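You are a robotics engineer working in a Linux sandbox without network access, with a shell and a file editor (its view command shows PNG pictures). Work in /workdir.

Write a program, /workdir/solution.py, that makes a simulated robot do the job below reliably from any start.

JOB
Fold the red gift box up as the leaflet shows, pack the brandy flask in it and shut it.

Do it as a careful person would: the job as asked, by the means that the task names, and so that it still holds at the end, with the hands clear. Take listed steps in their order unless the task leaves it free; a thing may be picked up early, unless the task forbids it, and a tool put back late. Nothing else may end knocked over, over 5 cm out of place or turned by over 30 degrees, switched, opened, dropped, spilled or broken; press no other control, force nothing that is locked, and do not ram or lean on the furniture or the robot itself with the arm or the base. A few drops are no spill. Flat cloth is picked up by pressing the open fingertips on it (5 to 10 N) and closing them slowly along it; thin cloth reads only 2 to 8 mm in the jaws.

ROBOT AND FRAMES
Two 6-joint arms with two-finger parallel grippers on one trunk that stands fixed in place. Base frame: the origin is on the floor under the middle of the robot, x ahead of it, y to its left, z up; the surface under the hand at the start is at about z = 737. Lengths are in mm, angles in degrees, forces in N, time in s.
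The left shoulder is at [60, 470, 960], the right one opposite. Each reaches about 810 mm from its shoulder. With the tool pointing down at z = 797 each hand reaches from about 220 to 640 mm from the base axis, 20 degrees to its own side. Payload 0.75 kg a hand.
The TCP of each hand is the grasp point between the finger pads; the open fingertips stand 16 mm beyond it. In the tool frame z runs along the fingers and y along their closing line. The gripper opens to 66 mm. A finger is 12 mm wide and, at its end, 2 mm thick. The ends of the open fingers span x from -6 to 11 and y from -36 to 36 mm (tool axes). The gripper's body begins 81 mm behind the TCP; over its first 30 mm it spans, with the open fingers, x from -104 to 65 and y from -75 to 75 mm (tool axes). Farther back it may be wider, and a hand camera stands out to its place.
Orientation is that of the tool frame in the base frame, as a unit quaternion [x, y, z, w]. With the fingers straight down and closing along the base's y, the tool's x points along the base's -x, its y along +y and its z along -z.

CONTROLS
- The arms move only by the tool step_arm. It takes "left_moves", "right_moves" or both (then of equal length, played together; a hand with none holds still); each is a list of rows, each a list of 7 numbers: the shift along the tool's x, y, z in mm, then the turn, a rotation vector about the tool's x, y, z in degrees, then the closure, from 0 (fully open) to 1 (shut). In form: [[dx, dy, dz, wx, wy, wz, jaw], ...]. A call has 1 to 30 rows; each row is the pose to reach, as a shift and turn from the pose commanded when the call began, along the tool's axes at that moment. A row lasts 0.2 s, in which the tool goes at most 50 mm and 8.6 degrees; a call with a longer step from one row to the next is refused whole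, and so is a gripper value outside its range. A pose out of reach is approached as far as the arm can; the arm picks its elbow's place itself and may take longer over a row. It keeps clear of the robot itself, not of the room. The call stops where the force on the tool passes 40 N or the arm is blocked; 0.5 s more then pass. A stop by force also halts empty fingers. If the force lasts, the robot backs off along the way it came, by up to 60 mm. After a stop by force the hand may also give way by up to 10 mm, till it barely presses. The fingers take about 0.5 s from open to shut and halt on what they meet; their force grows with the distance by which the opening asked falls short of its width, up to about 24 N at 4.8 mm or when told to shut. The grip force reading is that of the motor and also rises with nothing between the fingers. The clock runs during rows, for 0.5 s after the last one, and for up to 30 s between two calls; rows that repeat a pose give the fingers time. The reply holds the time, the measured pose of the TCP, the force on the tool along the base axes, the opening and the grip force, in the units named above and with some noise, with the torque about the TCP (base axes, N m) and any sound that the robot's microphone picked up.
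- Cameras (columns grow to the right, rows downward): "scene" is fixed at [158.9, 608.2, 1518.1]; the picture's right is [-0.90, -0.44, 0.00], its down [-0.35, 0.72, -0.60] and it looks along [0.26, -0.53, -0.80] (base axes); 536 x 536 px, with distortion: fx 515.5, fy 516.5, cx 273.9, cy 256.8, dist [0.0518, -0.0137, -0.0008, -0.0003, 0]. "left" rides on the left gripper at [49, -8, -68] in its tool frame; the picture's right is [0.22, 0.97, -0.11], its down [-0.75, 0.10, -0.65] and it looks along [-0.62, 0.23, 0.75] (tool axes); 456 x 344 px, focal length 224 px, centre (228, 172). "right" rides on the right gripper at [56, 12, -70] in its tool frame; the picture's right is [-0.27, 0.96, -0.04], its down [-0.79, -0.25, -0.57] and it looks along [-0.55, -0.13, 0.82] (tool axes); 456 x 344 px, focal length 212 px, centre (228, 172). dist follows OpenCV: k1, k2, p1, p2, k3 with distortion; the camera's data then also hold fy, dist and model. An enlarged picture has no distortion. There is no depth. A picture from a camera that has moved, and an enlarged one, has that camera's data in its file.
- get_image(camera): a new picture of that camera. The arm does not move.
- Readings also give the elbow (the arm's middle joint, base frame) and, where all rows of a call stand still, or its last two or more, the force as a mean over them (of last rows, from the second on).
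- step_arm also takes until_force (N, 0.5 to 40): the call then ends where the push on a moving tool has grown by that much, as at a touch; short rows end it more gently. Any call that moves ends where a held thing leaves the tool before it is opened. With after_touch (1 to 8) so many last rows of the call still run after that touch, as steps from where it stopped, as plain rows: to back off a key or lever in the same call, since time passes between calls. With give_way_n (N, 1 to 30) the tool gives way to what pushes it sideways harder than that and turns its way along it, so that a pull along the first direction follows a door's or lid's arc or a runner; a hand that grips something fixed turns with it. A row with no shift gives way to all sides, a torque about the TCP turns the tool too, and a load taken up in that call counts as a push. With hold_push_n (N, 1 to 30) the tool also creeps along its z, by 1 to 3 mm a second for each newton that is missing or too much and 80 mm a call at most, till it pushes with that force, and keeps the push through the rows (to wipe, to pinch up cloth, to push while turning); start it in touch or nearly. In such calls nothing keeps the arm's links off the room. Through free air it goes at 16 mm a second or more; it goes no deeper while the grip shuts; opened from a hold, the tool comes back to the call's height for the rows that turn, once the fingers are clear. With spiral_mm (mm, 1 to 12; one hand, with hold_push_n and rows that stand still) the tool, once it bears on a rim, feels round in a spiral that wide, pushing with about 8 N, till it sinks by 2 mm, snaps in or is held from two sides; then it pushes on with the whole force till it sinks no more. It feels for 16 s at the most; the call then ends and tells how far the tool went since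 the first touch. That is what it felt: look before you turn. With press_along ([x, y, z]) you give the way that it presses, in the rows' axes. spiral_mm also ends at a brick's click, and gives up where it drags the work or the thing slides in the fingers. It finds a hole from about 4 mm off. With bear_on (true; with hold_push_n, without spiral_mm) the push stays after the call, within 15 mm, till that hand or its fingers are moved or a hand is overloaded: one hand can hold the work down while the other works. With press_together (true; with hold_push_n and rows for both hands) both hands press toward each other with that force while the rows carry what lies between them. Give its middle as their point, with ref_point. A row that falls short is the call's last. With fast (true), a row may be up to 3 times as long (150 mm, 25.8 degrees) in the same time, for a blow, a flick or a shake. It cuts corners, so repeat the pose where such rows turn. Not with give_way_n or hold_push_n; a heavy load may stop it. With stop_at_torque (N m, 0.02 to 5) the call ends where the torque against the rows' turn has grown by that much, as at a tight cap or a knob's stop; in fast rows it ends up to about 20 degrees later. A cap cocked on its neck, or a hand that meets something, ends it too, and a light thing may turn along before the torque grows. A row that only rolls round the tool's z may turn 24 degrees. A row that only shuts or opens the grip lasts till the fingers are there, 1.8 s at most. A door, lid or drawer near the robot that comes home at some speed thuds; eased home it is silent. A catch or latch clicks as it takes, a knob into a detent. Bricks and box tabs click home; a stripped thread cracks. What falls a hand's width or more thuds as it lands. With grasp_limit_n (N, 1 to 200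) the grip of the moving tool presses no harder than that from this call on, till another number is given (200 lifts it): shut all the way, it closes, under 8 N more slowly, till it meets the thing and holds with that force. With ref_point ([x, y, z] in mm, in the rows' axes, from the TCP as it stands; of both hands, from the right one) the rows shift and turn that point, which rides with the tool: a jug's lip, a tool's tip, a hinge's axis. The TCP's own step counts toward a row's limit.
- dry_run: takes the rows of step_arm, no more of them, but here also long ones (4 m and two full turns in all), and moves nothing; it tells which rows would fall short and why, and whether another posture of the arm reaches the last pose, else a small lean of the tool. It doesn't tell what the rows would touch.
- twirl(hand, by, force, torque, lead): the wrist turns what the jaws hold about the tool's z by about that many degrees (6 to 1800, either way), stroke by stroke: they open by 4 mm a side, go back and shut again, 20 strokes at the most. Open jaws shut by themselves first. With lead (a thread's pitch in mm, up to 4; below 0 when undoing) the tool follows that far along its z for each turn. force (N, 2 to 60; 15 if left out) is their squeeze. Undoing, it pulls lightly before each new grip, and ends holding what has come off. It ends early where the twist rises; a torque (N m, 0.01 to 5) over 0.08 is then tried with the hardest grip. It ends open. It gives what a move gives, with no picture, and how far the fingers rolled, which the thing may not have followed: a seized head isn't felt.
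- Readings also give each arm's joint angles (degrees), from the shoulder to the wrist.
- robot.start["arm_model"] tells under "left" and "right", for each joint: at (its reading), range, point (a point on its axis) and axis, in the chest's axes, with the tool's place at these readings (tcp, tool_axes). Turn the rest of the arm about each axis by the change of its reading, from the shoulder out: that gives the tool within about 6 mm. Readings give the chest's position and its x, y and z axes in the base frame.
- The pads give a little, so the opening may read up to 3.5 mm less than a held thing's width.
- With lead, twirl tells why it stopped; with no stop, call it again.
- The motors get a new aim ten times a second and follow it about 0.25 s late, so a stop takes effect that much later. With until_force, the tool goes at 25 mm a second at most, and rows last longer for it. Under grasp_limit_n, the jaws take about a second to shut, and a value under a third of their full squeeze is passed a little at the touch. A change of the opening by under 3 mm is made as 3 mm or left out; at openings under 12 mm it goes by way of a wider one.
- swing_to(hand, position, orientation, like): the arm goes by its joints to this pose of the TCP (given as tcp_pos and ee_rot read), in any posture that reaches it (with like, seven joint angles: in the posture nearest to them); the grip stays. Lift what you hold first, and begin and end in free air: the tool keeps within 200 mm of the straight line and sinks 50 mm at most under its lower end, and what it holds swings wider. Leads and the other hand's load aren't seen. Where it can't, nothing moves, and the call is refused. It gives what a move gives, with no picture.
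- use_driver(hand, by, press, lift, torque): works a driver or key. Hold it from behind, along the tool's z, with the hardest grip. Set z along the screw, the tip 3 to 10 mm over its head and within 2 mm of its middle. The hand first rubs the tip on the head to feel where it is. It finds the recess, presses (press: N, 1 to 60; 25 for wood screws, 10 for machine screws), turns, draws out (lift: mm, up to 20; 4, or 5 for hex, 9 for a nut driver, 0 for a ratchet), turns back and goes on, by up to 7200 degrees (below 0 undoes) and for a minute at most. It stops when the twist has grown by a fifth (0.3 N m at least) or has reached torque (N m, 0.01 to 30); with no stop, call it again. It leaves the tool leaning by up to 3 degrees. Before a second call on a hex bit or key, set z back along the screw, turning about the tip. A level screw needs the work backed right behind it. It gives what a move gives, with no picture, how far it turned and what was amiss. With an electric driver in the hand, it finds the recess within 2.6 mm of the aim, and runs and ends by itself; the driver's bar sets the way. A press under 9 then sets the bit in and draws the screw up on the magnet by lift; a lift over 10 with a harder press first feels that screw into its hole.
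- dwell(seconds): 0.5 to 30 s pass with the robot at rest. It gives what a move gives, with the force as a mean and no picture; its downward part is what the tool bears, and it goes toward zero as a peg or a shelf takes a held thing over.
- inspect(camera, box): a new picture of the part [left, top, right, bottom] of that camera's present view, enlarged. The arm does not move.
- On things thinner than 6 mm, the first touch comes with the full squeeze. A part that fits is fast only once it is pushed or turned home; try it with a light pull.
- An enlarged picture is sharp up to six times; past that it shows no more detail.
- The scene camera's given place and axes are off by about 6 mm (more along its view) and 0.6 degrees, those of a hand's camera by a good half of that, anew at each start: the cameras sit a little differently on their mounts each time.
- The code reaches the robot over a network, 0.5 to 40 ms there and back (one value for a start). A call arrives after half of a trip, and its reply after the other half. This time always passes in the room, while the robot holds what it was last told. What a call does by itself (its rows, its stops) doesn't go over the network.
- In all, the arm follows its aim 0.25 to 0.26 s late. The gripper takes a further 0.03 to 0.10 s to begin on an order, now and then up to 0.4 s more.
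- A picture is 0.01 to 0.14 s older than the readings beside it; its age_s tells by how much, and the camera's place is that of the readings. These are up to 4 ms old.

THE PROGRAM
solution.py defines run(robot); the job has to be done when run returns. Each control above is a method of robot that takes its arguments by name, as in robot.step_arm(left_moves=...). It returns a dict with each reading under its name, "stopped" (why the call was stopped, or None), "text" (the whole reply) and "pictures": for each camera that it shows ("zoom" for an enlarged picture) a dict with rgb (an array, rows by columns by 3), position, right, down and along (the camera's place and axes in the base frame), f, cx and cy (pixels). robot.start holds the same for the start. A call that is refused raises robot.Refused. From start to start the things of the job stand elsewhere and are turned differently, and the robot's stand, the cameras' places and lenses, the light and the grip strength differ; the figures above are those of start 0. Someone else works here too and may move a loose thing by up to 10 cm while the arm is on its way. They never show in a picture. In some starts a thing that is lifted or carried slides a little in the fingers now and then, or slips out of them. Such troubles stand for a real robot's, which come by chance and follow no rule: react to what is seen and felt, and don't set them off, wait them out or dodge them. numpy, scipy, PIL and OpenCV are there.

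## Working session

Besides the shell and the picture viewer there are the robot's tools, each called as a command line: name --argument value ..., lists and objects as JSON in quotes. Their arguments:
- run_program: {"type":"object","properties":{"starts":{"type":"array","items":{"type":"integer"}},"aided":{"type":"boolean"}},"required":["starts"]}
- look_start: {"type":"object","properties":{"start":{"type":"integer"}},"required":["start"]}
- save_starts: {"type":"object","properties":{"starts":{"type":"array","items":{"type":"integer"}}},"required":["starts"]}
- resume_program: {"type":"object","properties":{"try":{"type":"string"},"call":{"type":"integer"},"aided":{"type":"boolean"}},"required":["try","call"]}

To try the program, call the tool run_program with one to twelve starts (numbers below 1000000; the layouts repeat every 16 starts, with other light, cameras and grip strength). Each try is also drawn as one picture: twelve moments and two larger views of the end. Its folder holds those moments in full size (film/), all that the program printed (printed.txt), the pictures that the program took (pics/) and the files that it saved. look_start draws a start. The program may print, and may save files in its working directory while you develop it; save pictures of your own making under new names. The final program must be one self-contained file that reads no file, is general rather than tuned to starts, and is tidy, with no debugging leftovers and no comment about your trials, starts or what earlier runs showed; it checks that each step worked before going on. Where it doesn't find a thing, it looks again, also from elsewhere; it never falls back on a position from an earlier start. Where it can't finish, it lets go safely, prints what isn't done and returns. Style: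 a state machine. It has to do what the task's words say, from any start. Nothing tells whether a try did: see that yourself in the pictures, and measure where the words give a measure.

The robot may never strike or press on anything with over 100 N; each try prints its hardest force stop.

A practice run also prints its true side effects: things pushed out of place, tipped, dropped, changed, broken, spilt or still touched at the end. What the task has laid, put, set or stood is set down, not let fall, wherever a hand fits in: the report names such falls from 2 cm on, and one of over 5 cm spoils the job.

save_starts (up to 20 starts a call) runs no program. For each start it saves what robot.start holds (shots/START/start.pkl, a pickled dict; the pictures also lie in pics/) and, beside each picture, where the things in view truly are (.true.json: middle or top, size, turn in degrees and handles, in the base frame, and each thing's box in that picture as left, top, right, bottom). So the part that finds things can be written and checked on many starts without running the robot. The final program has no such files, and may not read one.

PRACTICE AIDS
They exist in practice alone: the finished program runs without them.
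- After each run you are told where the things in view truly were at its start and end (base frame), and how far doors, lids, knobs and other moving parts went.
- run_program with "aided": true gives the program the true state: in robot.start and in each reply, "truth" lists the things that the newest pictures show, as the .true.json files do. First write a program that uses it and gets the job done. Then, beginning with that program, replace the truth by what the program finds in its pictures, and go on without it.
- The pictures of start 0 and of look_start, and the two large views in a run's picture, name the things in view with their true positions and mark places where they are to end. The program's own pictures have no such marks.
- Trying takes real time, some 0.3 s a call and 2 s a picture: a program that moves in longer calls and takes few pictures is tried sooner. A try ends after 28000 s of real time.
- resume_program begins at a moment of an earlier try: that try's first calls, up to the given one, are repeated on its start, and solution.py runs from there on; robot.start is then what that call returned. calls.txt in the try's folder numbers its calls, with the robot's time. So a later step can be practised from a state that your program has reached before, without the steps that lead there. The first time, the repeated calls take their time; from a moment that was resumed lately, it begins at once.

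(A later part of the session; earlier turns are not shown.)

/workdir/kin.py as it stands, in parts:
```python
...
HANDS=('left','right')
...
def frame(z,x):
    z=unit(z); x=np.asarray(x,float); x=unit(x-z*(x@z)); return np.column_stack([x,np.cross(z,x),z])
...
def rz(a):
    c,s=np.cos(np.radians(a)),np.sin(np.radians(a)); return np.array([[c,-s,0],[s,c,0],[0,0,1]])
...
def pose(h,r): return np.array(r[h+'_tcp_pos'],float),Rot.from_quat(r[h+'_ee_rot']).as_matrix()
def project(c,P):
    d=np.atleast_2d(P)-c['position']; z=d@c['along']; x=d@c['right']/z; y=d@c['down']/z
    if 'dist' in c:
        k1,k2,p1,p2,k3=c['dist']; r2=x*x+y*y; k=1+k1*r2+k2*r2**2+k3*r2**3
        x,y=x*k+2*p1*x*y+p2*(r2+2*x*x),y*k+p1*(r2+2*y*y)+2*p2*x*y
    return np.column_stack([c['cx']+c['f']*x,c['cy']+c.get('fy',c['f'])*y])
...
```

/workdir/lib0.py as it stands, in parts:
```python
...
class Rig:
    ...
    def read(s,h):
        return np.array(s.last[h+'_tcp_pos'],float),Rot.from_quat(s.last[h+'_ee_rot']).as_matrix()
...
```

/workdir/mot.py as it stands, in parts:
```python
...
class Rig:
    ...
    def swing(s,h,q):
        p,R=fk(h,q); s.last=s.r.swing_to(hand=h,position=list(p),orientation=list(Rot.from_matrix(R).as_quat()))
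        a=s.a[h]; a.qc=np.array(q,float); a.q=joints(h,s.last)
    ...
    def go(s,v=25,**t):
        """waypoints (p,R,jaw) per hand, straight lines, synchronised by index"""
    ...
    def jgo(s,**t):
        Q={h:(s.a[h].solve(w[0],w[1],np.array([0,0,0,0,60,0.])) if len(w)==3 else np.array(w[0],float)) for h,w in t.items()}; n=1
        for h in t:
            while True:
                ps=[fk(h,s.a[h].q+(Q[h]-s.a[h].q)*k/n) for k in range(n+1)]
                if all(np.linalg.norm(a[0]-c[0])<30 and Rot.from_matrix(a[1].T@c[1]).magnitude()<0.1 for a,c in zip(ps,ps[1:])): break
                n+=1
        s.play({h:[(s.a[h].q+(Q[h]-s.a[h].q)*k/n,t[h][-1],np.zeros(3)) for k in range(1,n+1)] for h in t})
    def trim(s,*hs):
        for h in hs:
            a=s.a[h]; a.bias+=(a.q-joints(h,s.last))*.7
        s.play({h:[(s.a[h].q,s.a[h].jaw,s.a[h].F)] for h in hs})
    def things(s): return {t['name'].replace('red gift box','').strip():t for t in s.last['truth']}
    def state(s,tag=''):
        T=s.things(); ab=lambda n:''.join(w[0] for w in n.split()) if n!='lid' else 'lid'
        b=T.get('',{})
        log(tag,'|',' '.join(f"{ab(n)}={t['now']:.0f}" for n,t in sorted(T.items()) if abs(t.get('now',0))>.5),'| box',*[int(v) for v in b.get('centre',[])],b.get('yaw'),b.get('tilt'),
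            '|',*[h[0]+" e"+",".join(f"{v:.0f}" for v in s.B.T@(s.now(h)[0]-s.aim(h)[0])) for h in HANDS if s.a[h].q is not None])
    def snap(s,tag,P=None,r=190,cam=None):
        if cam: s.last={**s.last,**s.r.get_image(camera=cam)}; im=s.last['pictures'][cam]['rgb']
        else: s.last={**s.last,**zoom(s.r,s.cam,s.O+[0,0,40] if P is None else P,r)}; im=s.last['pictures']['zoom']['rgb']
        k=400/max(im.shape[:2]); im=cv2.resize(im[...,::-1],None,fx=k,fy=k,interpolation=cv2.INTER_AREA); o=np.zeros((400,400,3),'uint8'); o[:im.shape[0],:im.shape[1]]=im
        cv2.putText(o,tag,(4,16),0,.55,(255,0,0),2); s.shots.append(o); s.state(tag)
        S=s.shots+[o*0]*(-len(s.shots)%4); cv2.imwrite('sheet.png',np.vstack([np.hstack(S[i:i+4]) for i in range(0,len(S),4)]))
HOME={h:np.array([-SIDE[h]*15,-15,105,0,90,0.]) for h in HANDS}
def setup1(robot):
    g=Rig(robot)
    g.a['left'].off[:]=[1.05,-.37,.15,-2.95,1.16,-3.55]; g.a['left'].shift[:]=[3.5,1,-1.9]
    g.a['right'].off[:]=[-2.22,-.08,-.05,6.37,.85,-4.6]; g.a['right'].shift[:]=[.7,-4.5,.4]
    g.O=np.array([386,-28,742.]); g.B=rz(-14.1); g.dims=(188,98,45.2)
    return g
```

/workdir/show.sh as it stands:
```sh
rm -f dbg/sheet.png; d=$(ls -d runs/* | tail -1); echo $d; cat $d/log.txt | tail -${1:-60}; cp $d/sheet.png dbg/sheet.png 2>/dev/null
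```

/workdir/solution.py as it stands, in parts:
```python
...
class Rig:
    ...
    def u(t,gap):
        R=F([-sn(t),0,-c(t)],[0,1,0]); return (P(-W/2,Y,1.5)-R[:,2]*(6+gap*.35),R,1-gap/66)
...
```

run_program --starts '[1]' --aided true

```text
start 1: the program ran to its end; ended at 18 s after 15 calls; force stops 0; side effects: gift box is still touched; picture: runs/011_start1/film.png
truly, at the start (base frame, mm): red gift box middle [386.0, -28.0, 744.0], turned -104.0 degrees; brandy flask middle [417.0, -240.0, 755.0], turned -163.0 degrees; red gift box inside top [390.0, -29.0, 745.0], turned -104.0 degrees; red gift box left front ear middle [345.0, 97.0, 744.0], turned to -0.0 degrees (shut 90.0, open 0.0); red gift box left outer wall middle [414.0, 85.0, 744.0], turned to -0.0 degrees (shut 90.0, open 0.0); red gift box left wall top middle [420.0, 110.0, 744.0], turned to 0.0 degrees (shut 90.0, open 0.0); red gift box left inner wall middle [426.0, 134.0, 744.0], turned to 0.0 degrees (shut 90.0, open 0.0); red gift box front wall middle [317.0, -11.0, 744.0], turned to 0.0 degrees (shut 90.0, open 0.0); red gift box left back ear middle [481.0, 63.0, 744.0], turned to 0.0 degrees (shut 90.0, open 0.0); red gift box back wall middle [456.0, -46.0, 744.0], turned to -0.0 degrees (shut 90.0, open 0.0); red gift box left lid wing middle [548.0, 33.0, 744.0], turned to 0.0 degrees (shut 90.0, open 0.0); red gift box right inner wall middle [346.0, -191.0, 744.0], turned to 0.0 degrees (shut 90.0, open 0.0); red gift box right front ear middle [291.0, -120.0, 744.0], turned to -0.0 degrees (shut 90.0, open 0.0); red gift box right back ear middle [427.0, -154.0, 744.0], turned to 0.0 degrees (shut 90.0, open 0.0); red gift box right wall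 top middle [352.0, -167.0, 744.0], turned to 0.0 degrees (shut 90.0, open 0.0); red gift box right outer wall middle [358.0, -142.0, 744.0], turned to -0.0 degrees (shut 90.0, open 0.0)
truly, at the end (base frame, mm): red gift box middle [386.0, -30.0, 744.0], turned -104.0 degrees; brandy flask middle [417.0, -240.0, 755.0], turned -163.0 degrees; red gift box inside top [389.0, -31.0, 745.0], turned -104.0 degrees; red gift box front wall middle [317.0, -13.0, 744.0], turned to 1.1 degrees (shut 90.0, open 0.0); red gift box left front ear middle [345.0, 96.0, 744.0], turned to 0.0 degrees (shut 90.0, open 0.0); red gift box left outer wall middle [414.0, 83.0, 744.0], turned to 0.0 degrees (shut 90.0, open 0.0); red gift box back wall middle [455.0, -48.0, 744.0], turned to 0.0 degrees (shut 90.0, open 0.0); red gift box left inner wall middle [426.0, 132.0, 744.0], turned to -0.0 degrees (shut 90.0, open 0.0); red gift box left back ear middle [481.0, 61.0, 744.0], turned to 0.0 degrees (shut 90.0, open 0.0); red gift box right front ear middle [290.0, -122.0, 744.0], turned to 0.0 degrees (shut 90.0, open 0.0); red gift box right outer wall middle [357.0, -143.0, 744.0], turned to 0.0 degrees (shut 90.0, open 0.0); red gift box right wall top middle [351.0, -168.0, 744.0], turned to 0.0 degrees (shut 90.0, open 0.0); red gift box right back ear middle [427.0, -156.0, 744.0], turned to 0.0 degrees (shut 90.0, open 0.0); red gift box lid middle [523.0, -65.0, 744.0], turned to -0.0 degrees (shut 90.0, open 0.0); red gift box left lid wing middle [548.0, 31.0, 744.0], turned to 0.0 degrees (shut 90.0, open 0.0); red gift box right inner wall middle [345.0, -193.0, 744.0], turned to -0.0 degrees (shut 90.0, open 0.0)
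truly, parts that move: red gift box left front ear turns from 90 (shut) to 0 (open) degrees: -0 at the start, -0 to -0 on the way, 0 at the end; red gift box left outer wall turns from 90 (shut) to 0 (open) degrees: -0 at the start, -0 to -0 on the way, 0 at the end; red gift box left wall top turns from 90 (shut) to 0 (open) degrees: 0 at the start, 0 to 0 on the way, -0 at the end; red gift box left inner wall turns from 90 (shut) to 0 (open) degrees: 0 at the start, 0 to 0 on the way, -0 at the end; red gift box front wall turns from 90 (shut) to 0 (open) degrees: 0 at the start, 0 to 1.2 on the way, 1.1 at the end; red gift box left back ear turns from 90 (shut) to 0 (open) degrees: 0 at the start, 0 to 0 on the way, 0 at the end; red gift box back wall turns from 90 (shut) to 0 (open) degrees: -0 at the start, -0 to -0 on the way, 0 at the end; red gift box left lid wing turns from 90 (shut) to 0 (open) degrees: 0 at the start, 0 to 0 on the way, 0 at the end
```

```bash
cd /workdir; sh show.sh
```

```text
runs/011_start1
down |  | box 386 -29 744 -104.0 0 | l e-1,0,1 r e-0,-0,-0
sq 59.8 | fw=1 | box 385 -28 744 -104.0 0 | l e-1,0,1 r e-0,-0,-0
t2 57.3 | fw=1 | box 386 -30 744 -104.0 0 | l e-1,-1,1 r e-0,-0,-0
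t6 57.3 | fw=1 | box 386 -30 744 -104.0 0 | l e-2,-1,1 r e-0,-0,-0
t10 53.8 | fw=1 | box 386 -30 744 -104.0 0 | l e-1,-1,1 r e-0,-0,-0
t15 53.4 | fw=1 | box 386 -30 744 -104.0 0 | l e-2,-1,1 r e-0,-0,-0
t20 49.3 | fw=1 | box 386 -30 744 -104.0 0 | l e-2,-2,1 r e-0,-0,-0
lifted | fw=1 | box 386 -30 744 -104.0 0 | l e-2,-2,1 r e-0,-0,-0
```

```bash
cd /workdir; cat > exp.py <<'E'
def run(robot):
    g=setup1(robot); L,W,H=g.dims
    P=lambda *a:g.O+g.B@np.array(a,float); F=lambda z,x:g.B@frame(z,x); V=lambda *a:g.B@np.array(a,float)
    for h in HANDS: g.swing(h,HOME[h])
    c=lambda a:np.cos(np.radians(a)); sn=lambda a:np.sin(np.radians(a))
    E=-W/2-H; Y=45; xi=E+62
    def sync():
        b=g.things()['']; g.O[:2]=b['centre'][:2]; g.B=rz(b['yaw']+90)
    ang=lambda:g.things()['front wall']['now']
    def w(t,gap,f=8,z=3,x=xi,sq=0):
        R=F([-sn(t),0,-c(t)],[0,1,0]); return (P(x-gap/2*c(t),Y,z+gap/2*sn(t)),R,min(1,1-(gap-sq)/66),V(0,0,-f))
    g.jgo(left=w(-2,66,0,60)[:3]); g.go(left=[w(-2,66,0,12)],v=10); g.trim('left')
    for t0,f in ((-1.5,20),(-2.5,20)):
        sync(); g.go(left=[w(t0,66,0,10),w(t0,66,0),w(t0,66,f)],v=4)
        g.go(left=[w(t0,62,f,sq=6)]*2); g.state(f"sq {g.last['left_finger_gap']}")
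        for t in (0,2,5,9):
            g.go(left=[w(t,60,f,sq=6)],v=2); g.state(f"t{t} {g.last['left_finger_gap']} {g.last['left_gripper_force']}")
        g.go(left=[w(t,66,f),w(t,66,0),w(0,66,0,25)],v=4); g.state('off')
        if ang()>4: break
    Rr=F([-.2,.9,-1],[-1,0,0]); Rl=F([.5,0,-1],[0,1,0]); o=Rl[:,1]*33*np.sign(Rl[2,1]); Q=lambda *a:P(*a)+o
    sync(); g.go(left=[(Q(E-10,Y,25),Rl,0)])
    g.jgo(right=(P(30,10,60),Rr,1)); g.go(right=[(P(30,10,15),Rr,1)],v=10); g.trim(*HANDS)
    g.go(right=[(P(30,10,4),Rr,1),(P(30,10,4),Rr,1,V(0,0,-20))],v=5); g.state('held')
    for fp in (6,10,14):
        if ang()>4: break
        sync(); Y=22
        g.go(left=[(Q(E-8,Y,20),Rl,0),(Q(E-8,Y,1),Rl,0),(Q(E-8,Y,1),Rl,0,V(0,0,-2)),(Q(E,Y,1),Rl,0,V(0,0,-2)),(Q(E,Y,1),Rl,0,V(fp,0,-2))],v=5); g.state(f'push{fp}')
        for z in (4,8,12,16):
            g.go(left=[(Q(E,Y,z),Rl,0,V(fp,0,0))],v=3); g.state(f' z{z}')
        g.go(left=[(Q(E,Y,z),Rl,0),(Q(E-8,Y,20),Rl,0)],v=4); g.state('off')
    g.snap('peeled',cam='left')
    if ang()<4: return
    sync(); Y=30
    g.go(left=[(Q(E-8,Y,1),Rl,0),(Q(E-8,Y,1),Rl,0,V(0,0,-1)),(Q(E+8,Y,1),Rl,0,V(0,0,-1))],v=5); g.snap('under',cam='left')
    def pt(a,r=36): return (Q(-W/2-r*c(a)-1.5*sn(a),Y,1.5+r*sn(a)-1.5*c(a)),Rl,0)
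    cur=5
    for a in (25,45,70,90,110,130,150):
        g.go(left=[pt(b) for b in np.arange(cur,a+1,5)],v=6); g.state(f'push{a}')
        if a==90: g.last=robot.dwell(seconds=15)
        if a==130: g.snap('130')
        cur=max(5,a-65)
        g.go(left=[pt(b) for b in np.arange(a,cur-1,-5)],v=6); g.state(f'  rel')
    g.last=robot.dwell(seconds=20); g.snap('end')
E
cat kin.py mot.py exp.py > solution.py
```

```text
(no output)
```

run_program --starts '[1]' --aided true

```text
start 1: the program ran to its end; ended at 72 s after 44 calls; force stops 0; side effects: gift box is still touched; picture: runs/012_start1/film.png
truly, at the start (base frame, mm): red gift box middle [386.0, -28.0, 744.0], turned -104.0 degrees; brandy flask middle [417.0, -240.0, 755.0], turned -163.0 degrees; red gift box inside top [390.0, -29.0, 745.0], turned -104.0 degrees; red gift box left front ear middle [345.0, 97.0, 744.0], turned to -0.0 degrees (shut 90.0, open 0.0); red gift box left outer wall middle [414.0, 85.0, 744.0], turned to -0.0 degrees (shut 90.0, open 0.0); red gift box left wall top middle [420.0, 110.0, 744.0], turned to 0.0 degrees (shut 90.0, open 0.0); red gift box left inner wall middle [426.0, 134.0, 744.0], turned to 0.0 degrees (shut 90.0, open 0.0); red gift box front wall middle [317.0, -11.0, 744.0], turned to 0.0 degrees (shut 90.0, open 0.0); red gift box left back ear middle [481.0, 63.0, 744.0], turned to 0.0 degrees (shut 90.0, open 0.0); red gift box back wall middle [456.0, -46.0, 744.0], turned to -0.0 degrees (shut 90.0, open 0.0); red gift box left lid wing middle [548.0, 33.0, 744.0], turned to 0.0 degrees (shut 90.0, open 0.0); red gift box right inner wall middle [346.0, -191.0, 744.0], turned to 0.0 degrees (shut 90.0, open 0.0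); red gift box right front ear middle [291.0, -120.0, 744.0], turned to -0.0 degrees (shut 90.0, open 0.0); red gift box right back ear middle [427.0, -154.0, 744.0], turned to 0.0 degrees (shut 90.0, open 0.0); red gift box right wall top middle [352.0, -167.0, 744.0], turned to 0.0 degrees (shut 90.0, open 0.0); red gift box right outer wall middle [358.0, -142.0, 744.0], turned to -0.0 degrees (shut 90.0, open 0.0)
truly, at the end (base frame, mm): red gift box middle [424.0, -32.0, 744.0], turned -121.0 degrees; brandy flask middle [417.0, -240.0, 755.0], turned -163.0 degrees; red gift box inside top [427.0, -34.0, 745.0], turned -121.0 degrees; red gift box back wall middle [486.0, -69.0, 744.0], turned to 0.0 degrees (shut 90.0, open 0.0); red gift box front wall middle [363.0, 4.0, 744.0], turned to 0.5 degrees (shut 90.0, open 0.0); red gift box right outer wall middle [365.0, -133.0, 744.0], turned to 0.4 degrees (shut 90.0, open 0.0); red gift box right back ear middle [428.0, -164.0, 744.0], turned to 0.3 degrees (shut 90.0, open 0.0); red gift box lid middle [546.0, -104.0, 744.0], turned to -0.0 degrees (shut 90.0, open 0.0); red gift box left front ear middle [420.0, 100.0, 744.0], turned to 0.1 degrees (shut 90.0, open 0.0); red gift box left outer wall middle [483.0, 68.0, 744.0], turned to 0.1 degrees (shut 90.0, open 0.0); red gift box left back ear middle [542.0, 28.0, 744.0], turned to 0.1 degrees (shut 90.0, open 0.0); red gift box right front ear middle [307.0, -93.0, 744.0], turned to 0.1 degrees (shut 90.0, open 0.0); red gift box right wall top middle [352.0, -155.0, 744.0], turned to 0.0 degrees (shut 90.0, open 0.0); red gift box left wall top middle [497.0, 90.0, 744.0], turned to -0.0 degrees (shut 90.0, open 0.0); red gift box right lid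 wing middle [497.0, -190.0, 744.0], turned to 0.0 degrees (shut 90.0, open 0.0); red gift box left lid wing middle [597.0, -20.0, 744.0], turned to 0.0 degrees (shut 90.0, open 0.0)
truly, parts that move: red gift box left front ear turns from 90 (shut) to 0 (open) degrees: -0 at the start, -0 to 0.1 on the way, 0.1 at the end; red gift box left outer wall turns from 90 (shut) to 0 (open) degrees: -0 at the start, -0 to 0.4 on the way, 0.1 at the end; red gift box left wall top turns from 90 (shut) to 0 (open) degrees: 0 at the start, 0 to 0 on the way, -0 at the end; red gift box left inner wall turns from 90 (shut) to 0 (open) degrees: 0 at the start, 0 to 0 on the way, -0 at the end; red gift box front wall turns from 90 (shut) to 0 (open) degrees: 0 at the start, 0 to 14 on the way, 0.5 at the end; red gift box left back ear turns from 90 (shut) to 0 (open) degrees: 0 at the start, 0 to 0.1 on the way, 0.1 at the end; red gift box back wall turns from 90 (shut) to 0 (open) degrees: -0 at the start, -0 to -0 on the way, 0 at the end; red gift box left lid wing turns from 90 (shut) to 0 (open) degrees: 0 at the start, 0 to 0 on the way, 0 at the end
```

```bash
cd /workdir; sh show.sh
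```

```text
runs/012_start1
sq 59.5 | fw=1 | box 385 -28 744 -104.0 0 | l e-1,-1,1 r e-0,-0,-0
t0 59.5 18.0 | fw=2 | box 385 -28 744 -104.0 0 | l e-2,-1,0 r e-0,-0,-0
t2 59.5 17.5 | fw=5 | box 385 -28 744 -104.0 0 | l e-2,-1,0 r e-0,-0,-0
t5 59.2 17.5 | fw=9 | box 385 -28 744 -104.0 0 | l e-2,-1,1 r e-0,-0,-0
t9 52.8 0.0 |  | box 385 -28 744 -104.0 0 | l e1,-1,0 r e-0,-0,-0
off |  | box 386 -28 744 -104.0 0 | l e0,1,-1 r e-0,-0,-0
sq 60.8 | fw=1 | box 385 -28 744 -104.0 0 | l e-1,1,1 r e-0,-0,-0
t0 55.7 6.7 | fw=3 | box 386 -28 744 -104.0 0 | l e-2,1,1 r e-0,-0,-0
t2 55.7 6.4 | fw=5 | box 386 -28 744 -104.0 0 | l e-2,1,1 r e-0,-0,-0
t5 55.4 5.2 | fw=9 | box 386 -29 744 -104.0 0 | l e-2,1,1 r e-0,-0,-0
t9 55.0 5.1 | fw=14 | box 387 -29 744 -104.0 0 | l e-2,1,1 r e-0,-0,-0
off |  | box 389 -30 744 -104.0 0 | l e-0,1,-0 r e-0,-0,-0
held |  | box 390 -29 744 -104.0 0 | l e0,1,0 r e1,2,0
push6 |  | box 391 -29 744 -104.0 0 | l e2,2,1 r e1,2,0
 z4 |  | box 393 -29 744 -105.0 0 | l e4,4,-2 r e3,2,0
 z8 | fw=3 | box 393 -29 744 -105.0 0 | l e4,4,-4 r e3,2,0
 z12 | fw=1 | box 393 -29 744 -105.0 0 | l e26,21,3 r e3,2,0
 z16 | fw=1 | box 393 -29 744 -105.0 0 | l e27,21,3 r e3,2,0
off | fw=1 | box 393 -29 744 -105.0 0 | l e1,-0,0 r e3,2,0
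push10 | fw=1 | box 402 -29 744 -109.0 0 | l e10,9,1 r e9,0,0
 z4 | fw=1 | box 407 -30 744 -112.0 0 | l e18,15,-1 r e13,-1,0
 z8 | fw=6 | box 407 -30 744 -112.0 0 | l e18,15,-2 r e13,-1,0
 z12 |  | box 408 -30 744 -112.0 0 | l e38,32,6 r e13,-1,0
 z16 |  | box 407 -30 744 -112.0 0 | l e40,33,6 r e13,-1,0
off |  | box 407 -30 744 -112.0 0 | l e1,1,-0 r e13,-1,0
push14 |  | box 423 -32 744 -120.0 0 | l e20,22,1 r e22,-2,0
 z4 | fw=2 | box 424 -32 744 -120.0 0 | l e20,23,0 r e22,-2,0
 z8 |  | box 424 -32 744 -121.0 0 | l e41,41,10 r e22,-2,0
 z12 |  | box 424 -32 744 -121.0 0 | l e42,41,10 r e22,-2,0
 z16 |  | box 424 -32 744 -121.0 0 | l e42,41,9 r e22,-2,0
off |  | box 424 -32 744 -121.0 0 | l e2,1,-0 r e22,-2,0
peeled |  | box 424 -32 744 -121.0 0 | l e2,1,-0 r e22,-2,0
```

```bash
cd /workdir
python3 - <<'E'
s=open('exp.py').read()
s=s.replace("((-1.5,20),(-2.5,20))","((-2.2,20),(-2.8,20))").replace("for t in (0,2,5,9):","for t in (5,15,25):")
s=s.replace("g.go(left=[w(t,60,f,sq=6)],v=2)","g.go(left=[w(t,59-t*.1,f,sq=6)],v=2)")
s=s.replace("g.go(left=[w(t,66,f),w(t,66,0),w(0,66,0,25)],v=4)","g.go(left=[w(t,66,f),w(t,66,0),w(t,66,0,8,xi-8),w(0,66,0,40,xi-8)],v=4)")
s=s.replace("for fp in (6,10,14):","for fp in ():").replace("V(0,0,-20))],v=5); g.state('held')","V(0,0,-16))],v=5); g.state('held')").replace("(25,45,70,90,110,130,150)","(45,70,90,110,130,150)")
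open('exp.py','w').write(s)
E
cat kin.py mot.py exp.py > solution.py
```

```text
(no output)
```

run_program --starts '[1]' --aided true

```text
start 1: the program crashed; ended at 31 s after 17 calls; force stops 0; side effects: gift box is still touched; picture: runs/013_start1/film.png
truly, at the start (base frame, mm): red gift box middle [386.0, -28.0, 744.0], turned -104.0 degrees; brandy flask middle [417.0, -240.0, 755.0], turned -163.0 degrees; red gift box inside top [390.0, -29.0, 745.0], turned -104.0 degrees; red gift box left front ear middle [345.0, 97.0, 744.0], turned to -0.0 degrees (shut 90.0, open 0.0); red gift box left outer wall middle [414.0, 85.0, 744.0], turned to -0.0 degrees (shut 90.0, open 0.0); red gift box left wall top middle [420.0, 110.0, 744.0], turned to 0.0 degrees (shut 90.0, open 0.0); red gift box left inner wall middle [426.0, 134.0, 744.0], turned to 0.0 degrees (shut 90.0, open 0.0); red gift box front wall middle [317.0, -11.0, 744.0], turned to 0.0 degrees (shut 90.0, open 0.0); red gift box left back ear middle [481.0, 63.0, 744.0], turned to 0.0 degrees (shut 90.0, open 0.0); red gift box back wall middle [456.0, -46.0, 744.0], turned to -0.0 degrees (shut 90.0, open 0.0); red gift box left lid wing middle [548.0, 33.0, 744.0], turned to 0.0 degrees (shut 90.0, open 0.0); red gift box right inner wall middle [346.0, -191.0, 744.0], turned to 0.0 degrees (shut 90.0, open 0.0); red gift box right front ear middle [291.0, -120.0, 744.0], turned to -0.0 degrees (shut 90.0, open 0.0); red gift box right back ear middle [427.0, -154.0, 744.0], turned to 0.0 degrees (shut 90.0, open 0.0); red gift box right wall top middle [352.0, -167.0, 744.0], turned to 0.0 degrees (shut 90.0, open 0.0); red gift box right outer wall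 middle [358.0, -142.0, 744.0], turned to -0.0 degrees (shut 90.0, open 0.0)
truly, at the end (base frame, mm): red gift box middle [389.0, -31.0, 744.0], turned -105.0 degrees; brandy flask middle [418.0, -240.0, 755.0], turned -163.0 degrees; red gift box inside top [393.0, -32.0, 745.0], turned -105.0 degrees; red gift box front wall middle [320.0, -12.0, 744.0], turned to 0.0 degrees (shut 90.0, open 0.0); red gift box left front ear middle [350.0, 96.0, 744.0], turned to 0.1 degrees (shut 90.0, open 0.0); red gift box left outer wall middle [420.0, 82.0, 744.0], turned to 0.5 degrees (shut 90.0, open 0.0); red gift box left wall top middle [426.0, 107.0, 744.0], turned to 0.0 degrees (shut 90.0, open 0.0); red gift box back wall middle [459.0, -49.0, 744.0], turned to 0.0 degrees (shut 90.0, open 0.0); red gift box left inner wall middle [433.0, 131.0, 744.0], turned to -0.0 degrees (shut 90.0, open 0.0); red gift box left back ear middle [486.0, 59.0, 744.0], turned to 0.1 degrees (shut 90.0, open 0.0); red gift box right front ear middle [292.0, -121.0, 744.0], turned to 0.1 degrees (shut 90.0, open 0.0); red gift box right outer wall middle [359.0, -144.0, 744.0], turned to 0.3 degrees (shut 90.0, open 0.0); red gift box right wall top middle [352.0, -168.0, 744.0], turned to 0.1 degrees (shut 90.0, open 0.0); red gift box right back ear middle [428.0, -157.0, 744.0], turned to 0.1 degrees (shut 90.0, open 0.0); red gift box lid middle [526.0, -68.0, 744.0], turned to -0.0 degrees (shut 90.0, open 0.0); red gift box left lid wing middle [552.0, 27.0, 744.0], turned to 0.0 degrees (shut 90.0, open 0.0)
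truly, parts that move: red gift box left front ear turns from 90 (shut) to 0 (open) degrees: -0 at the start, -0 to 0.1 on the way, 0.1 at the end; red gift box left outer wall turns from 90 (shut) to 0 (open) degrees: -0 at the start, -0 to 0.5 on the way, 0.5 at the end; red gift box left wall top turns from 90 (shut) to 0 (open) degrees: 0 at the start, 0 to 0 on the way, 0 at the end; red gift box left inner wall turns from 90 (shut) to 0 (open) degrees: 0 at the start, 0 to 0 on the way, -0 at the end; red gift box front wall turns from 90 (shut) to 0 (open) degrees: 0 at the start, 0 to 10.6 on the way, 0 at the end; red gift box left back ear turns from 90 (shut) to 0 (open) degrees: 0 at the start, 0 to 0.1 on the way, 0.1 at the end; red gift box back wall turns from 90 (shut) to 0 (open) degrees: -0 at the start, -0 to -0 on the way, 0 at the end; red gift box left lid wing turns from 90 (shut) to 0 (open) degrees: 0 at the start, 0 to 0 on the way, 0 at the end
Traceback (most recent call last):
  File "solution.py", line 163, in run
    g.go(left=[w(t,59-t*.1,f,sq=6)],v=2); g.state(f"t{t} {g.last['left_finger_gap']} {g.last['left_gripper_force']}")
    ~~~~^^^^^^^^^^^^^^^^^^^^^^^^^^^^^^^^
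  File "solution.py", line 113, in go
    q=s.a[h].solve(p+(W[h][0]-p)*k/n,R@Rot.from_rotvec(rv[h]*k/n).as_matrix(),q); paths[h].append((q,j+(W[h][2]-j)*k/n,F+(W[h][3]-F)*k/n))
  File "solution.py", line 72, in solve
    if q is None or not ok(q-s.off,1): raise ValueError(f'unreachable {s.h} {p} {R[:,2]} {q}')
                                       ^^^^^^^^^^^^^^^^^^^^^^^^^^^^^^^^^^^^^^^^^^^^^^^^^^^^^^^
ValueError: unreachable left [344.8  28.4 756.9] [-0.4  0.1 -0.9] [-51.8  69.1  31.9 -14.8  99.2  53.5]
```

```bash
cd /workdir; sh show.sh
```

```text
runs/013_start1
sq 59.5 |  | box 385 -28 744 -104.0 0 | l e-2,-0,0 r e-0,-0,-0
t5 54.4 5.9 | fw=9 | box 386 -29 744 -104.0 0 | l e-4,-1,1 r e-0,-0,-0
t15 50.6 0.0 |  | box 387 -29 744 -104.0 0 | l e-2,-1,-0 r e-0,-0,-0
t25 49.9 0.0 |  | box 388 -30 744 -104.0 0 | l e-0,-2,-0 r e-0,-0,-0
off |  | box 389 -30 744 -105.0 0 | l e-0,-1,0 r e-0,-0,-0
sq 58.9 | fw=1 | box 388 -29 744 -105.0 0 | l e-2,0,1 r e-0,-0,-0
t5 58.2 13.7 | fw=11 | box 388 -30 744 -105.0 0 | l e-4,1,1 r e-0,-0,-0
t15 50.6 0.0 |  | box 389 -31 744 -105.0 0 | l e-1,-1,0 r e-0,-0,-0
```

```bash
cd /workdir; python3 - <<'E'
s=open('mot.py').read()
s=s.replace("        if cam: s.last=","""        if cam and P is not None:
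            c=s.r.start['pictures'][cam]; p,R=pose(cam,s.r.start); u=project(c,p+R@np.array(P,float))[0]
            s.last={**s.last,**s.r.inspect(camera=cam,box=[int(v) for v in (u[0]-r,u[1]-r*.75,u[0]+r,u[1]+r*.75)])}; im=(255*(s.last['pictures']['zoom']['rgb']/255)**.6).astype('uint8')
        elif cam: s.last=""")
s=s.replace("o=np.zeros((400,400,3),'uint8'); o[:im.shape[0],:im.shape[1]]=im","im=im[max(0,im.shape[0]//2-160):][:320]; o=np.zeros((320,400,3),'uint8'); o[:im.shape[0],:im.shape[1]]=im")
open('mot.py','w').write(s)
s=open('exp.py').read()
s=s[:s.index("    for t0,f in")]+'''    for t0,f in ((-2.5,20),(-4,20)):
        look=lambda tag:g.snap(tag+f" {g.last['left_finger_gap']} {g.last['left_gripper_force']}",[2,-g.last['left_finger_gap']/2+8,16],42,'left')
        sync(); g.go(left=[w(t0,66,0,10),w(t0,66,0),w(t0,66,f)],v=4)
        g.go(left=[w(t0,62,f,sq=6)]*2); look('sq')
        for t in (2,6,9):
            g.go(left=[w(t,60,f,sq=6)],v=2); look(f't{t}')
        g.go(left=[w(t,66,f),w(t,66,0),w(0,66,0,25)],v=4); g.state('off')
'''
open('exp.py','w').write(s)
E
cat kin.py mot.py exp.py > solution.py
```

```text
(no output)
```

run_program --starts '[1]' --aided true

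```text
start 1: the program ran to its end; ended at 31 s after 26 calls; force stops 0; side effects: none; picture: runs/014_start1/film.png
truly, at the start (base frame, mm): red gift box middle [386.0, -28.0, 744.0], turned -104.0 degrees; brandy flask middle [417.0, -240.0, 755.0], turned -163.0 degrees; red gift box inside top [390.0, -29.0, 745.0], turned -104.0 degrees; red gift box left front ear middle [345.0, 97.0, 744.0], turned to -0.0 degrees (shut 90.0, open 0.0); red gift box left outer wall middle [414.0, 85.0, 744.0], turned to -0.0 degrees (shut 90.0, open 0.0); red gift box left wall top middle [420.0, 110.0, 744.0], turned to 0.0 degrees (shut 90.0, open 0.0); red gift box left inner wall middle [426.0, 134.0, 744.0], turned to 0.0 degrees (shut 90.0, open 0.0); red gift box front wall middle [317.0, -11.0, 744.0], turned to 0.0 degrees (shut 90.0, open 0.0); red gift box left back ear middle [481.0, 63.0, 744.0], turned to 0.0 degrees (shut 90.0, open 0.0); red gift box back wall middle [456.0, -46.0, 744.0], turned to -0.0 degrees (shut 90.0, open 0.0); red gift box left lid wing middle [548.0, 33.0, 744.0], turned to 0.0 degrees (shut 90.0, open 0.0); red gift box right inner wall middle [346.0, -191.0, 744.0], turned to 0.0 degrees (shut 90.0, open 0.0); red gift box right front ear middle [291.0, -120.0, 744.0], turned to -0.0 degrees (shut 90.0, open 0.0); red gift box right back ear middle [427.0, -154.0, 744.0], turned to 0.0 degrees (shut 90.0, open 0.0); red gift box right wall top middle [352.0, -167.0, 744.0], turned to 0.0 degrees (shut 90.0, open 0.0); red gift box right outer wall middle [358.0, -142.0, 744.0], turned to -0.0 degrees (shut 90.0, open 0.0)
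truly, at the end (base frame, mm): red gift box middle [389.0, -32.0, 744.0], turned -104.0 degrees; brandy flask middle [417.0, -240.0, 755.0], turned -163.0 degrees; red gift box inside top [393.0, -33.0, 745.0], turned -104.0 degrees; red gift box front wall middle [320.0, -14.0, 744.0], turned to 0.2 degrees (shut 90.0, open 0.0); red gift box left front ear middle [349.0, 94.0, 744.0], turned to 0.0 degrees (shut 90.0, open 0.0); red gift box left outer wall middle [418.0, 81.0, 744.0], turned to 0.1 degrees (shut 90.0, open 0.0); red gift box left wall top middle [425.0, 106.0, 744.0], turned to 0.0 degrees (shut 90.0, open 0.0); red gift box left inner wall middle [431.0, 130.0, 744.0], turned to -0.0 degrees (shut 90.0, open 0.0); red gift box back wall middle [459.0, -50.0, 744.0], turned to 0.0 degrees (shut 90.0, open 0.0); red gift box left back ear middle [485.0, 59.0, 744.0], turned to 0.1 degrees (shut 90.0, open 0.0); red gift box right front ear middle [293.0, -123.0, 744.0], turned to 0.1 degrees (shut 90.0, open 0.0); red gift box right outer wall middle [360.0, -145.0, 744.0], turned to 0.1 degrees (shut 90.0, open 0.0); red gift box right wall top middle [354.0, -170.0, 744.0], turned to 0.0 degrees (shut 90.0, open 0.0); red gift box right back ear middle [430.0, -158.0, 744.0], turned to 0.1 degrees (shut 90.0, open 0.0); red gift box lid middle [527.0, -67.0, 744.0], turned to -0.0 degrees (shut 90.0, open 0.0); red gift box left lid wing middle [552.0, 28.0, 744.0], turned to 0.0 degrees (shut 90.0, open 0.0)
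truly, parts that move: red gift box left front ear turns from 90 (shut) to 0 (open) degrees: -0 at the start, -0 to -0 on the way, 0 at the end; red gift box left outer wall turns from 90 (shut) to 0 (open) degrees: -0 at the start, -0 to 0.1 on the way, 0.1 at the end; red gift box left wall top turns from 90 (shut) to 0 (open) degrees: 0 at the start, 0 to 0 on the way, 0 at the end; red gift box left inner wall turns from 90 (shut) to 0 (open) degrees: 0 at the start, 0 to 0 on the way, -0 at the end; red gift box front wall turns from 90 (shut) to 0 (open) degrees: 0 at the start, 0 to 16.1 on the way, 0.2 at the end; red gift box left back ear turns from 90 (shut) to 0 (open) degrees: 0 at the start, 0 to 0.1 on the way, 0.1 at the end; red gift box back wall turns from 90 (shut) to 0 (open) degrees: -0 at the start, -0 to -0 on the way, 0 at the end; red gift box left lid wing turns from 90 (shut) to 0 (open) degrees: 0 at the start, 0 to 0 on the way, 0 at the end
```

```bash
cd /workdir; sh show.sh
```

```text
runs/014_start1
sq 60.5 15.2 |  | box 385 -28 744 -104.0 0 | l e-2,0,1 r e-0,-0,-0
t2 60.2 18.0 | fw=7 | box 385 -28 744 -104.0 0 | l e-3,0,1 r e-0,-0,-0
t6 59.8 17.0 | fw=12 | box 385 -28 744 -104.0 0 | l e-2,0,1 r e-0,-0,-0
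t9 59.5 15.6 | fw=16 | box 385 -28 744 -104.0 0 | l e-2,0,1 r e-0,-0,-0
off |  | box 385 -28 744 -104.0 0 | l e-1,0,-1 r e-0,-0,-0
sq 57.0 2.4 |  | box 385 -28 744 -104.0 0 | l e-7,0,1 r e-0,-0,-0
t2 52.5 0.0 |  | box 385 -28 744 -104.0 0 | l e-6,1,1 r e-0,-0,-0
t6 52.5 0.1 |  | box 385 -28 744 -104.0 0 | l e-6,0,1 r e-0,-0,-0
t9 52.2 0.1 |  | box 386 -29 744 -104.0 0 | l e-5,-1,0 r e-0,-0,-0
off |  | box 389 -32 744 -104.0 0 | l e-1,0,-1 r e-0,-0,-0
```

View /workdir/dbg/sheet.png

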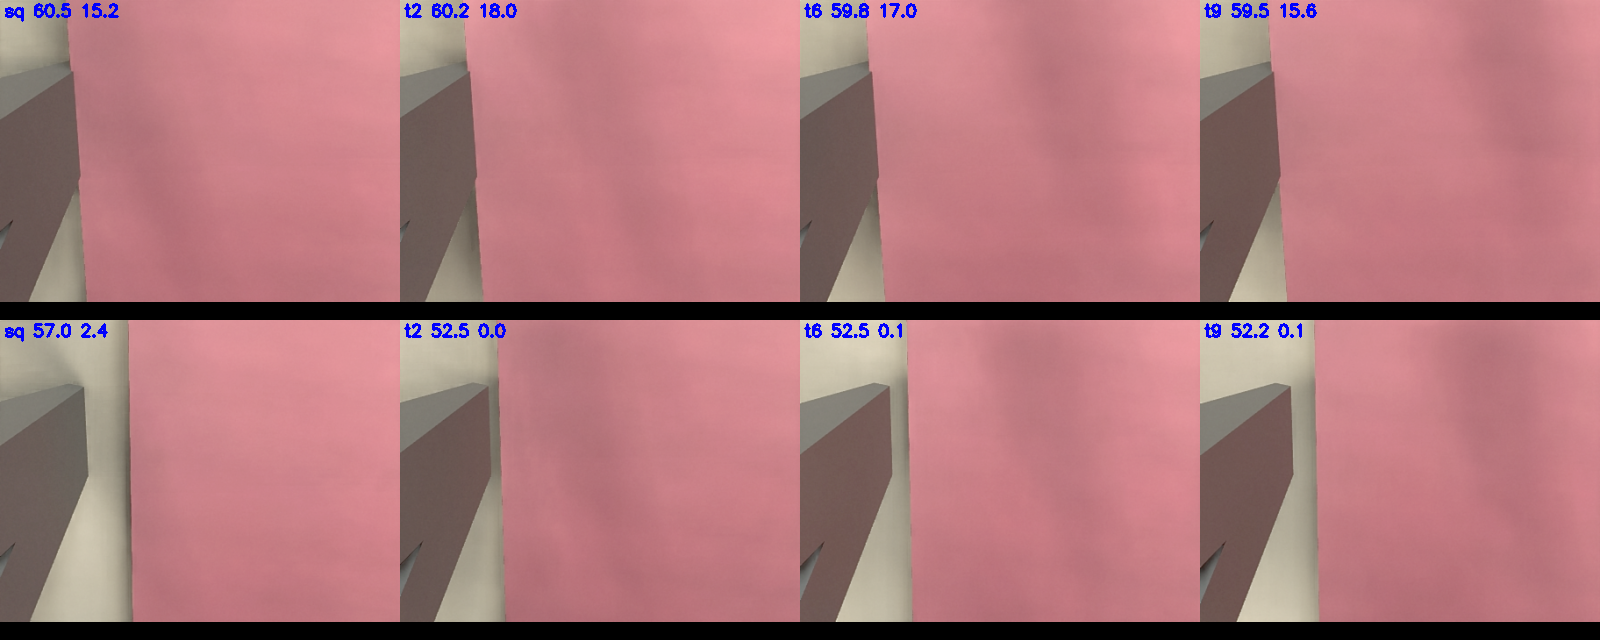

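```bash
cd /workdir
cat > exp.py <<'E'
def run(robot):
    g=setup1(robot); L,W,H=g.dims
    P=lambda *a:g.O+g.B@np.array(a,float); F=lambda z,x:g.B@frame(z,x); V=lambda *a:g.B@np.array(a,float)
    for h in HANDS: g.swing(h,HOME[h])
    c=lambda a:np.cos(np.radians(a)); sn=lambda a:np.sin(np.radians(a))
    E=-W/2-H; xi=E+64
    def sync():
        b=g.things()['']; g.O[:2]=b['centre'][:2]; g.B=rz(b['yaw']+90)
    ang=lambda:g.things()['front wall']['now']
    def w(t,gap,f=8,z=3,x=xi,sq=0):
        R=F([-sn(t),0,-c(t)],[0,1,0]); return (P(x-gap/2*c(t),-70,z+gap/2*sn(t)),R,min(1,1-(gap-sq)/66),V(0,0,-f))
    Rl=F([.5,0,-1],[0,-1,0]); o=Rl[:,1]*33*np.sign(Rl[2,1]); Q=lambda *a:P(*a)+o; Y=78
    g.jgo(right=w(-2,66,0,60)[:3],left=(Q(E-10,Y,60),Rl,0)); g.go(right=[w(-2,66,0,12,xi-3)],left=[(Q(E-10,Y,12),Rl,0)],v=10); g.trim(*HANDS)
    for t0,f in ((-2.5,20),(-3.2,20),(-1.8,20)):
        sync(); g.go(right=[w(t0,66,0,10,xi-3),w(t0,66,0,3,xi-3),w(t0,66,f,3,xi-3)],v=4)
        g.go(right=[w(t0,62,f,3,xi-3,sq=8)]*2); g.go(right=[w(t,60,f,3,xi-3,sq=6) for t in (0,2,4,6,8)]); g.state(f"peel {g.last['right_finger_gap']} {g.last['right_gripper_force']}")
        if ang()>8: break
        g.go(right=[w(8,66,f),w(8,66,0),w(0,66,0,25)],v=4)
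    else: return
    sync()
    g.go(left=[(Q(E-8,Y,1),Rl,0),(Q(E-8,Y,1),Rl,0,V(0,0,-1)),(Q(E+8,Y,1),Rl,0,V(0,0,-1)),(Q(E+10,Y,10),Rl,0)],v=4); g.snap('under',cam='left')
    g.go(right=[w(8,66,f,3,xi-3)]*2); g.state('open')
    def pt(a,r=34): return (Q(-W/2-r*c(a)-1.5*sn(a),Y,1.5+r*sn(a)-1.5*c(a)),Rl,0)
    cur=15
    for a in (30,45,70,90,110,130,150):
        g.go(left=[pt(b) for b in np.arange(cur,a+1,5)],v=6); g.state(f'push{a}')
        if a==130: g.snap('130')
        cur=max(8,a-65)
        g.go(left=[pt(b) for b in np.arange(a,cur-1,-5)],v=6); g.state(f'  rel')
        if a==90:
            g.go(left=[pt(b) for b in np.arange(cur,a+1,5)],v=6); g.last=robot.dwell(seconds=20); g.snap('held')
            g.go(left=[pt(b) for b in np.arange(a,cur-1,-5)],v=6); g.state(f'  rel')
            Rr=F([0,.7,-1],[-1,0,0])
            g.go(right=[w(8,66,0),w(8,66,0,70),(P(25,-20,70),Rr,1),(P(25,-20,10),Rr,1),(P(25,-20,4),Rr,1),(P(25,-20,4),Rr,1,V(0,0,-20))],v=12); sync()
    g.last=robot.dwell(seconds=20); g.snap('end')
E
cat kin.py mot.py exp.py > solution.py
```

```text
(no output)
```

run_program --starts '[1]' --aided true

```text
start 1: the program ran to its end; ended at 123 s after 37 calls; force stops 0; side effects: gift box is still touched; picture: runs/015_start1/film.png
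truly, at the start (base frame, mm): red gift box middle [386.0, -28.0, 744.0], turned -104.0 degrees; brandy flask middle [417.0, -240.0, 755.0], turned -163.0 degrees; red gift box inside top [390.0, -29.0, 745.0], turned -104.0 degrees; red gift box left front ear middle [345.0, 97.0, 744.0], turned to -0.0 degrees (shut 90.0, open 0.0); red gift box left outer wall middle [414.0, 85.0, 744.0], turned to -0.0 degrees (shut 90.0, open 0.0); red gift box left wall top middle [420.0, 110.0, 744.0], turned to 0.0 degrees (shut 90.0, open 0.0); red gift box left inner wall middle [426.0, 134.0, 744.0], turned to 0.0 degrees (shut 90.0, open 0.0); red gift box front wall middle [317.0, -11.0, 744.0], turned to 0.0 degrees (shut 90.0, open 0.0); red gift box left back ear middle [481.0, 63.0, 744.0], turned to 0.0 degrees (shut 90.0, open 0.0); red gift box back wall middle [456.0, -46.0, 744.0], turned to -0.0 degrees (shut 90.0, open 0.0); red gift box left lid wing middle [548.0, 33.0, 744.0], turned to 0.0 degrees (shut 90.0, open 0.0); red gift box right inner wall middle [346.0, -191.0, 744.0], turned to 0.0 degrees (shut 90.0, open 0.0); red gift box right front ear middle [291.0, -120.0, 744.0], turned to -0.0 degrees (shut 90.0, open 0.0); red gift box right back ear middle [427.0, -154.0, 744.0], turned to 0.0 degrees (shut 90.0, open 0.0); red gift box right wall top middle [352.0, -167.0, 744.0], turned to 0.0 degrees (shut 90.0, open 0.0); red gift box right outer wall middle [358.0, -142.0, 744.0], turned to -0.0 degrees (shut 90.0, open 0.0)
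truly, at the end (base frame, mm): red gift box middle [389.0, -27.0, 744.0], turned -105.0 degrees; red gift box inside top [392.0, -28.0, 745.0], turned -105.0 degrees; red gift box back wall middle [458.0, -46.0, 744.0], turned to 0.0 degrees (shut 90.0, open 0.0); red gift box left outer wall middle [419.0, 86.0, 744.0], turned to 0.1 degrees (shut 90.0, open 0.0); red gift box left front ear middle [349.0, 99.0, 744.0], turned to -0.0 degrees (shut 90.0, open 0.0); red gift box right outer wall middle [359.0, -140.0, 744.0], turned to 0.1 degrees (shut 90.0, open 0.0); red gift box left wall top middle [425.0, 111.0, 744.0], turned to -0.0 degrees (shut 90.0, open 0.0); red gift box right back ear middle [428.0, -153.0, 744.0], turned to 0.0 degrees (shut 90.0, open 0.0); red gift box front wall middle [320.0, -9.0, 744.0], turned to 0.2 degrees (shut 90.0, open 0.0); red gift box left inner wall middle [432.0, 135.0, 744.0], turned to -0.0 degrees (shut 90.0, open 0.0); red gift box lid middle [526.0, -63.0, 744.0], turned to -0.0 degrees (shut 90.0, open 0.0); red gift box left back ear middle [486.0, 63.0, 744.0], turned to 0.1 degrees (shut 90.0, open 0.0); red gift box right front ear middle [292.0, -117.0, 744.0], turned to 0.0 degrees (shut 90.0, open 0.0); red gift box right lid wing middle [501.0, -159.0, 744.0], turned to 0.1 degrees (shut 90.0, open 0.0); red gift box left lid wing middle [552.0, 32.0, 744.0], turned to 0.0 degrees (shut 90.0, open 0.0); red gift box tuck flap middle [590.0, -81.0, 744.0], turned to 0.0 degrees (shut 90.0, open 0.0)
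truly, parts that move: red gift box left front ear turns from 90 (shut) to 0 (open) degrees: -0 at the start, -0 to -0 on the way, -0 at the end; red gift box left outer wall turns from 90 (shut) to 0 (open) degrees: -0 at the start, -0 to 0.1 on the way, 0.1 at the end; red gift box left wall top turns from 90 (shut) to 0 (open) degrees: 0 at the start, 0 to 0 on the way, -0 at the end; red gift box left inner wall turns from 90 (shut) to 0 (open) degrees: 0 at the start, 0 to 0 on the way, -0 at the end; red gift box front wall turns from 90 (shut) to 0 (open) degrees: 0 at the start, 0 to 12.7 on the way, 0.2 at the end; red gift box left back ear turns from 90 (shut) to 0 (open) degrees: 0 at the start, 0 to 0.1 on the way, 0.1 at the end; red gift box back wall turns from 90 (shut) to 0 (open) degrees: -0 at the start, -0 to -0 on the way, 0 at the end; red gift box left lid wing turns from 90 (shut) to 0 (open) degrees: 0 at the start, 0 to 0 on the way, 0 at the end
```

```bash
cd /workdir; sh show.sh
```

```text
runs/015_start1
peel 57.0 8.0 | fw=12 | box 384 -28 744 -104.0 0 | l e-2,2,-3 r e-5,-1,1
under | fw=13 | box 385 -28 744 -104.0 0 | l e-5,-1,-5 r e-4,-0,1
open |  | box 387 -28 744 -105.0 0 | l e-1,-0,1 r e-2,1,1
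push30 |  | box 387 -28 744 -105.0 0 | l e-1,-1,1 r e-2,1,1
  rel |  | box 387 -28 744 -105.0 0 | l e0,1,-1 r e-2,1,1
push45 |  | box 387 -28 744 -105.0 0 | l e-1,-1,-0 r e-2,1,1
  rel |  | box 387 -28 744 -105.0 0 | l e1,-0,-0 r e-2,1,1
push70 |  | box 387 -28 744 -105.0 0 | l e-1,-0,-1 r e-2,1,1
  rel |  | box 387 -28 744 -105.0 0 | l e1,-0,-0 r e-2,1,1
push90 |  | box 387 -28 744 -105.0 0 | l e-1,-1,1 r e-2,1,1
  rel |  | box 387 -28 744 -105.0 0 | l e0,1,0 r e-2,1,1
held |  | box 387 -28 744 -105.0 0 | l e-1,-2,0 r e-2,1,1
  rel |  | box 387 -28 744 -105.0 0 | l e-0,-0,-0 r e-2,1,1
push110 |  | box 389 -27 744 -105.0 0 | l e-1,-1,-0 r e-0,2,-0
  rel |  | box 389 -27 744 -105.0 0 | l e1,-1,2 r e-0,2,-0
push130 |  | box 389 -27 744 -105.0 0 | l e-1,-1,0 r e-0,2,-0
130 |  | box 389 -27 744 -105.0 0 | l e-1,-1,0 r e-0,2,-0
  rel |  | box 389 -27 744 -105.0 0 | l e1,-1,0 r e-0,2,-0
push150 |  | box 389 -27 744 -105.0 0 | l e-0,-1,0 r e-0,2,-0
  rel |  | box 389 -27 744 -105.0 0 | l e0,-0,-1 r e-0,2,-0
end |  | box 389 -27 744 -105.0 0 | l e0,0,-1 r e-0,2,-0
```

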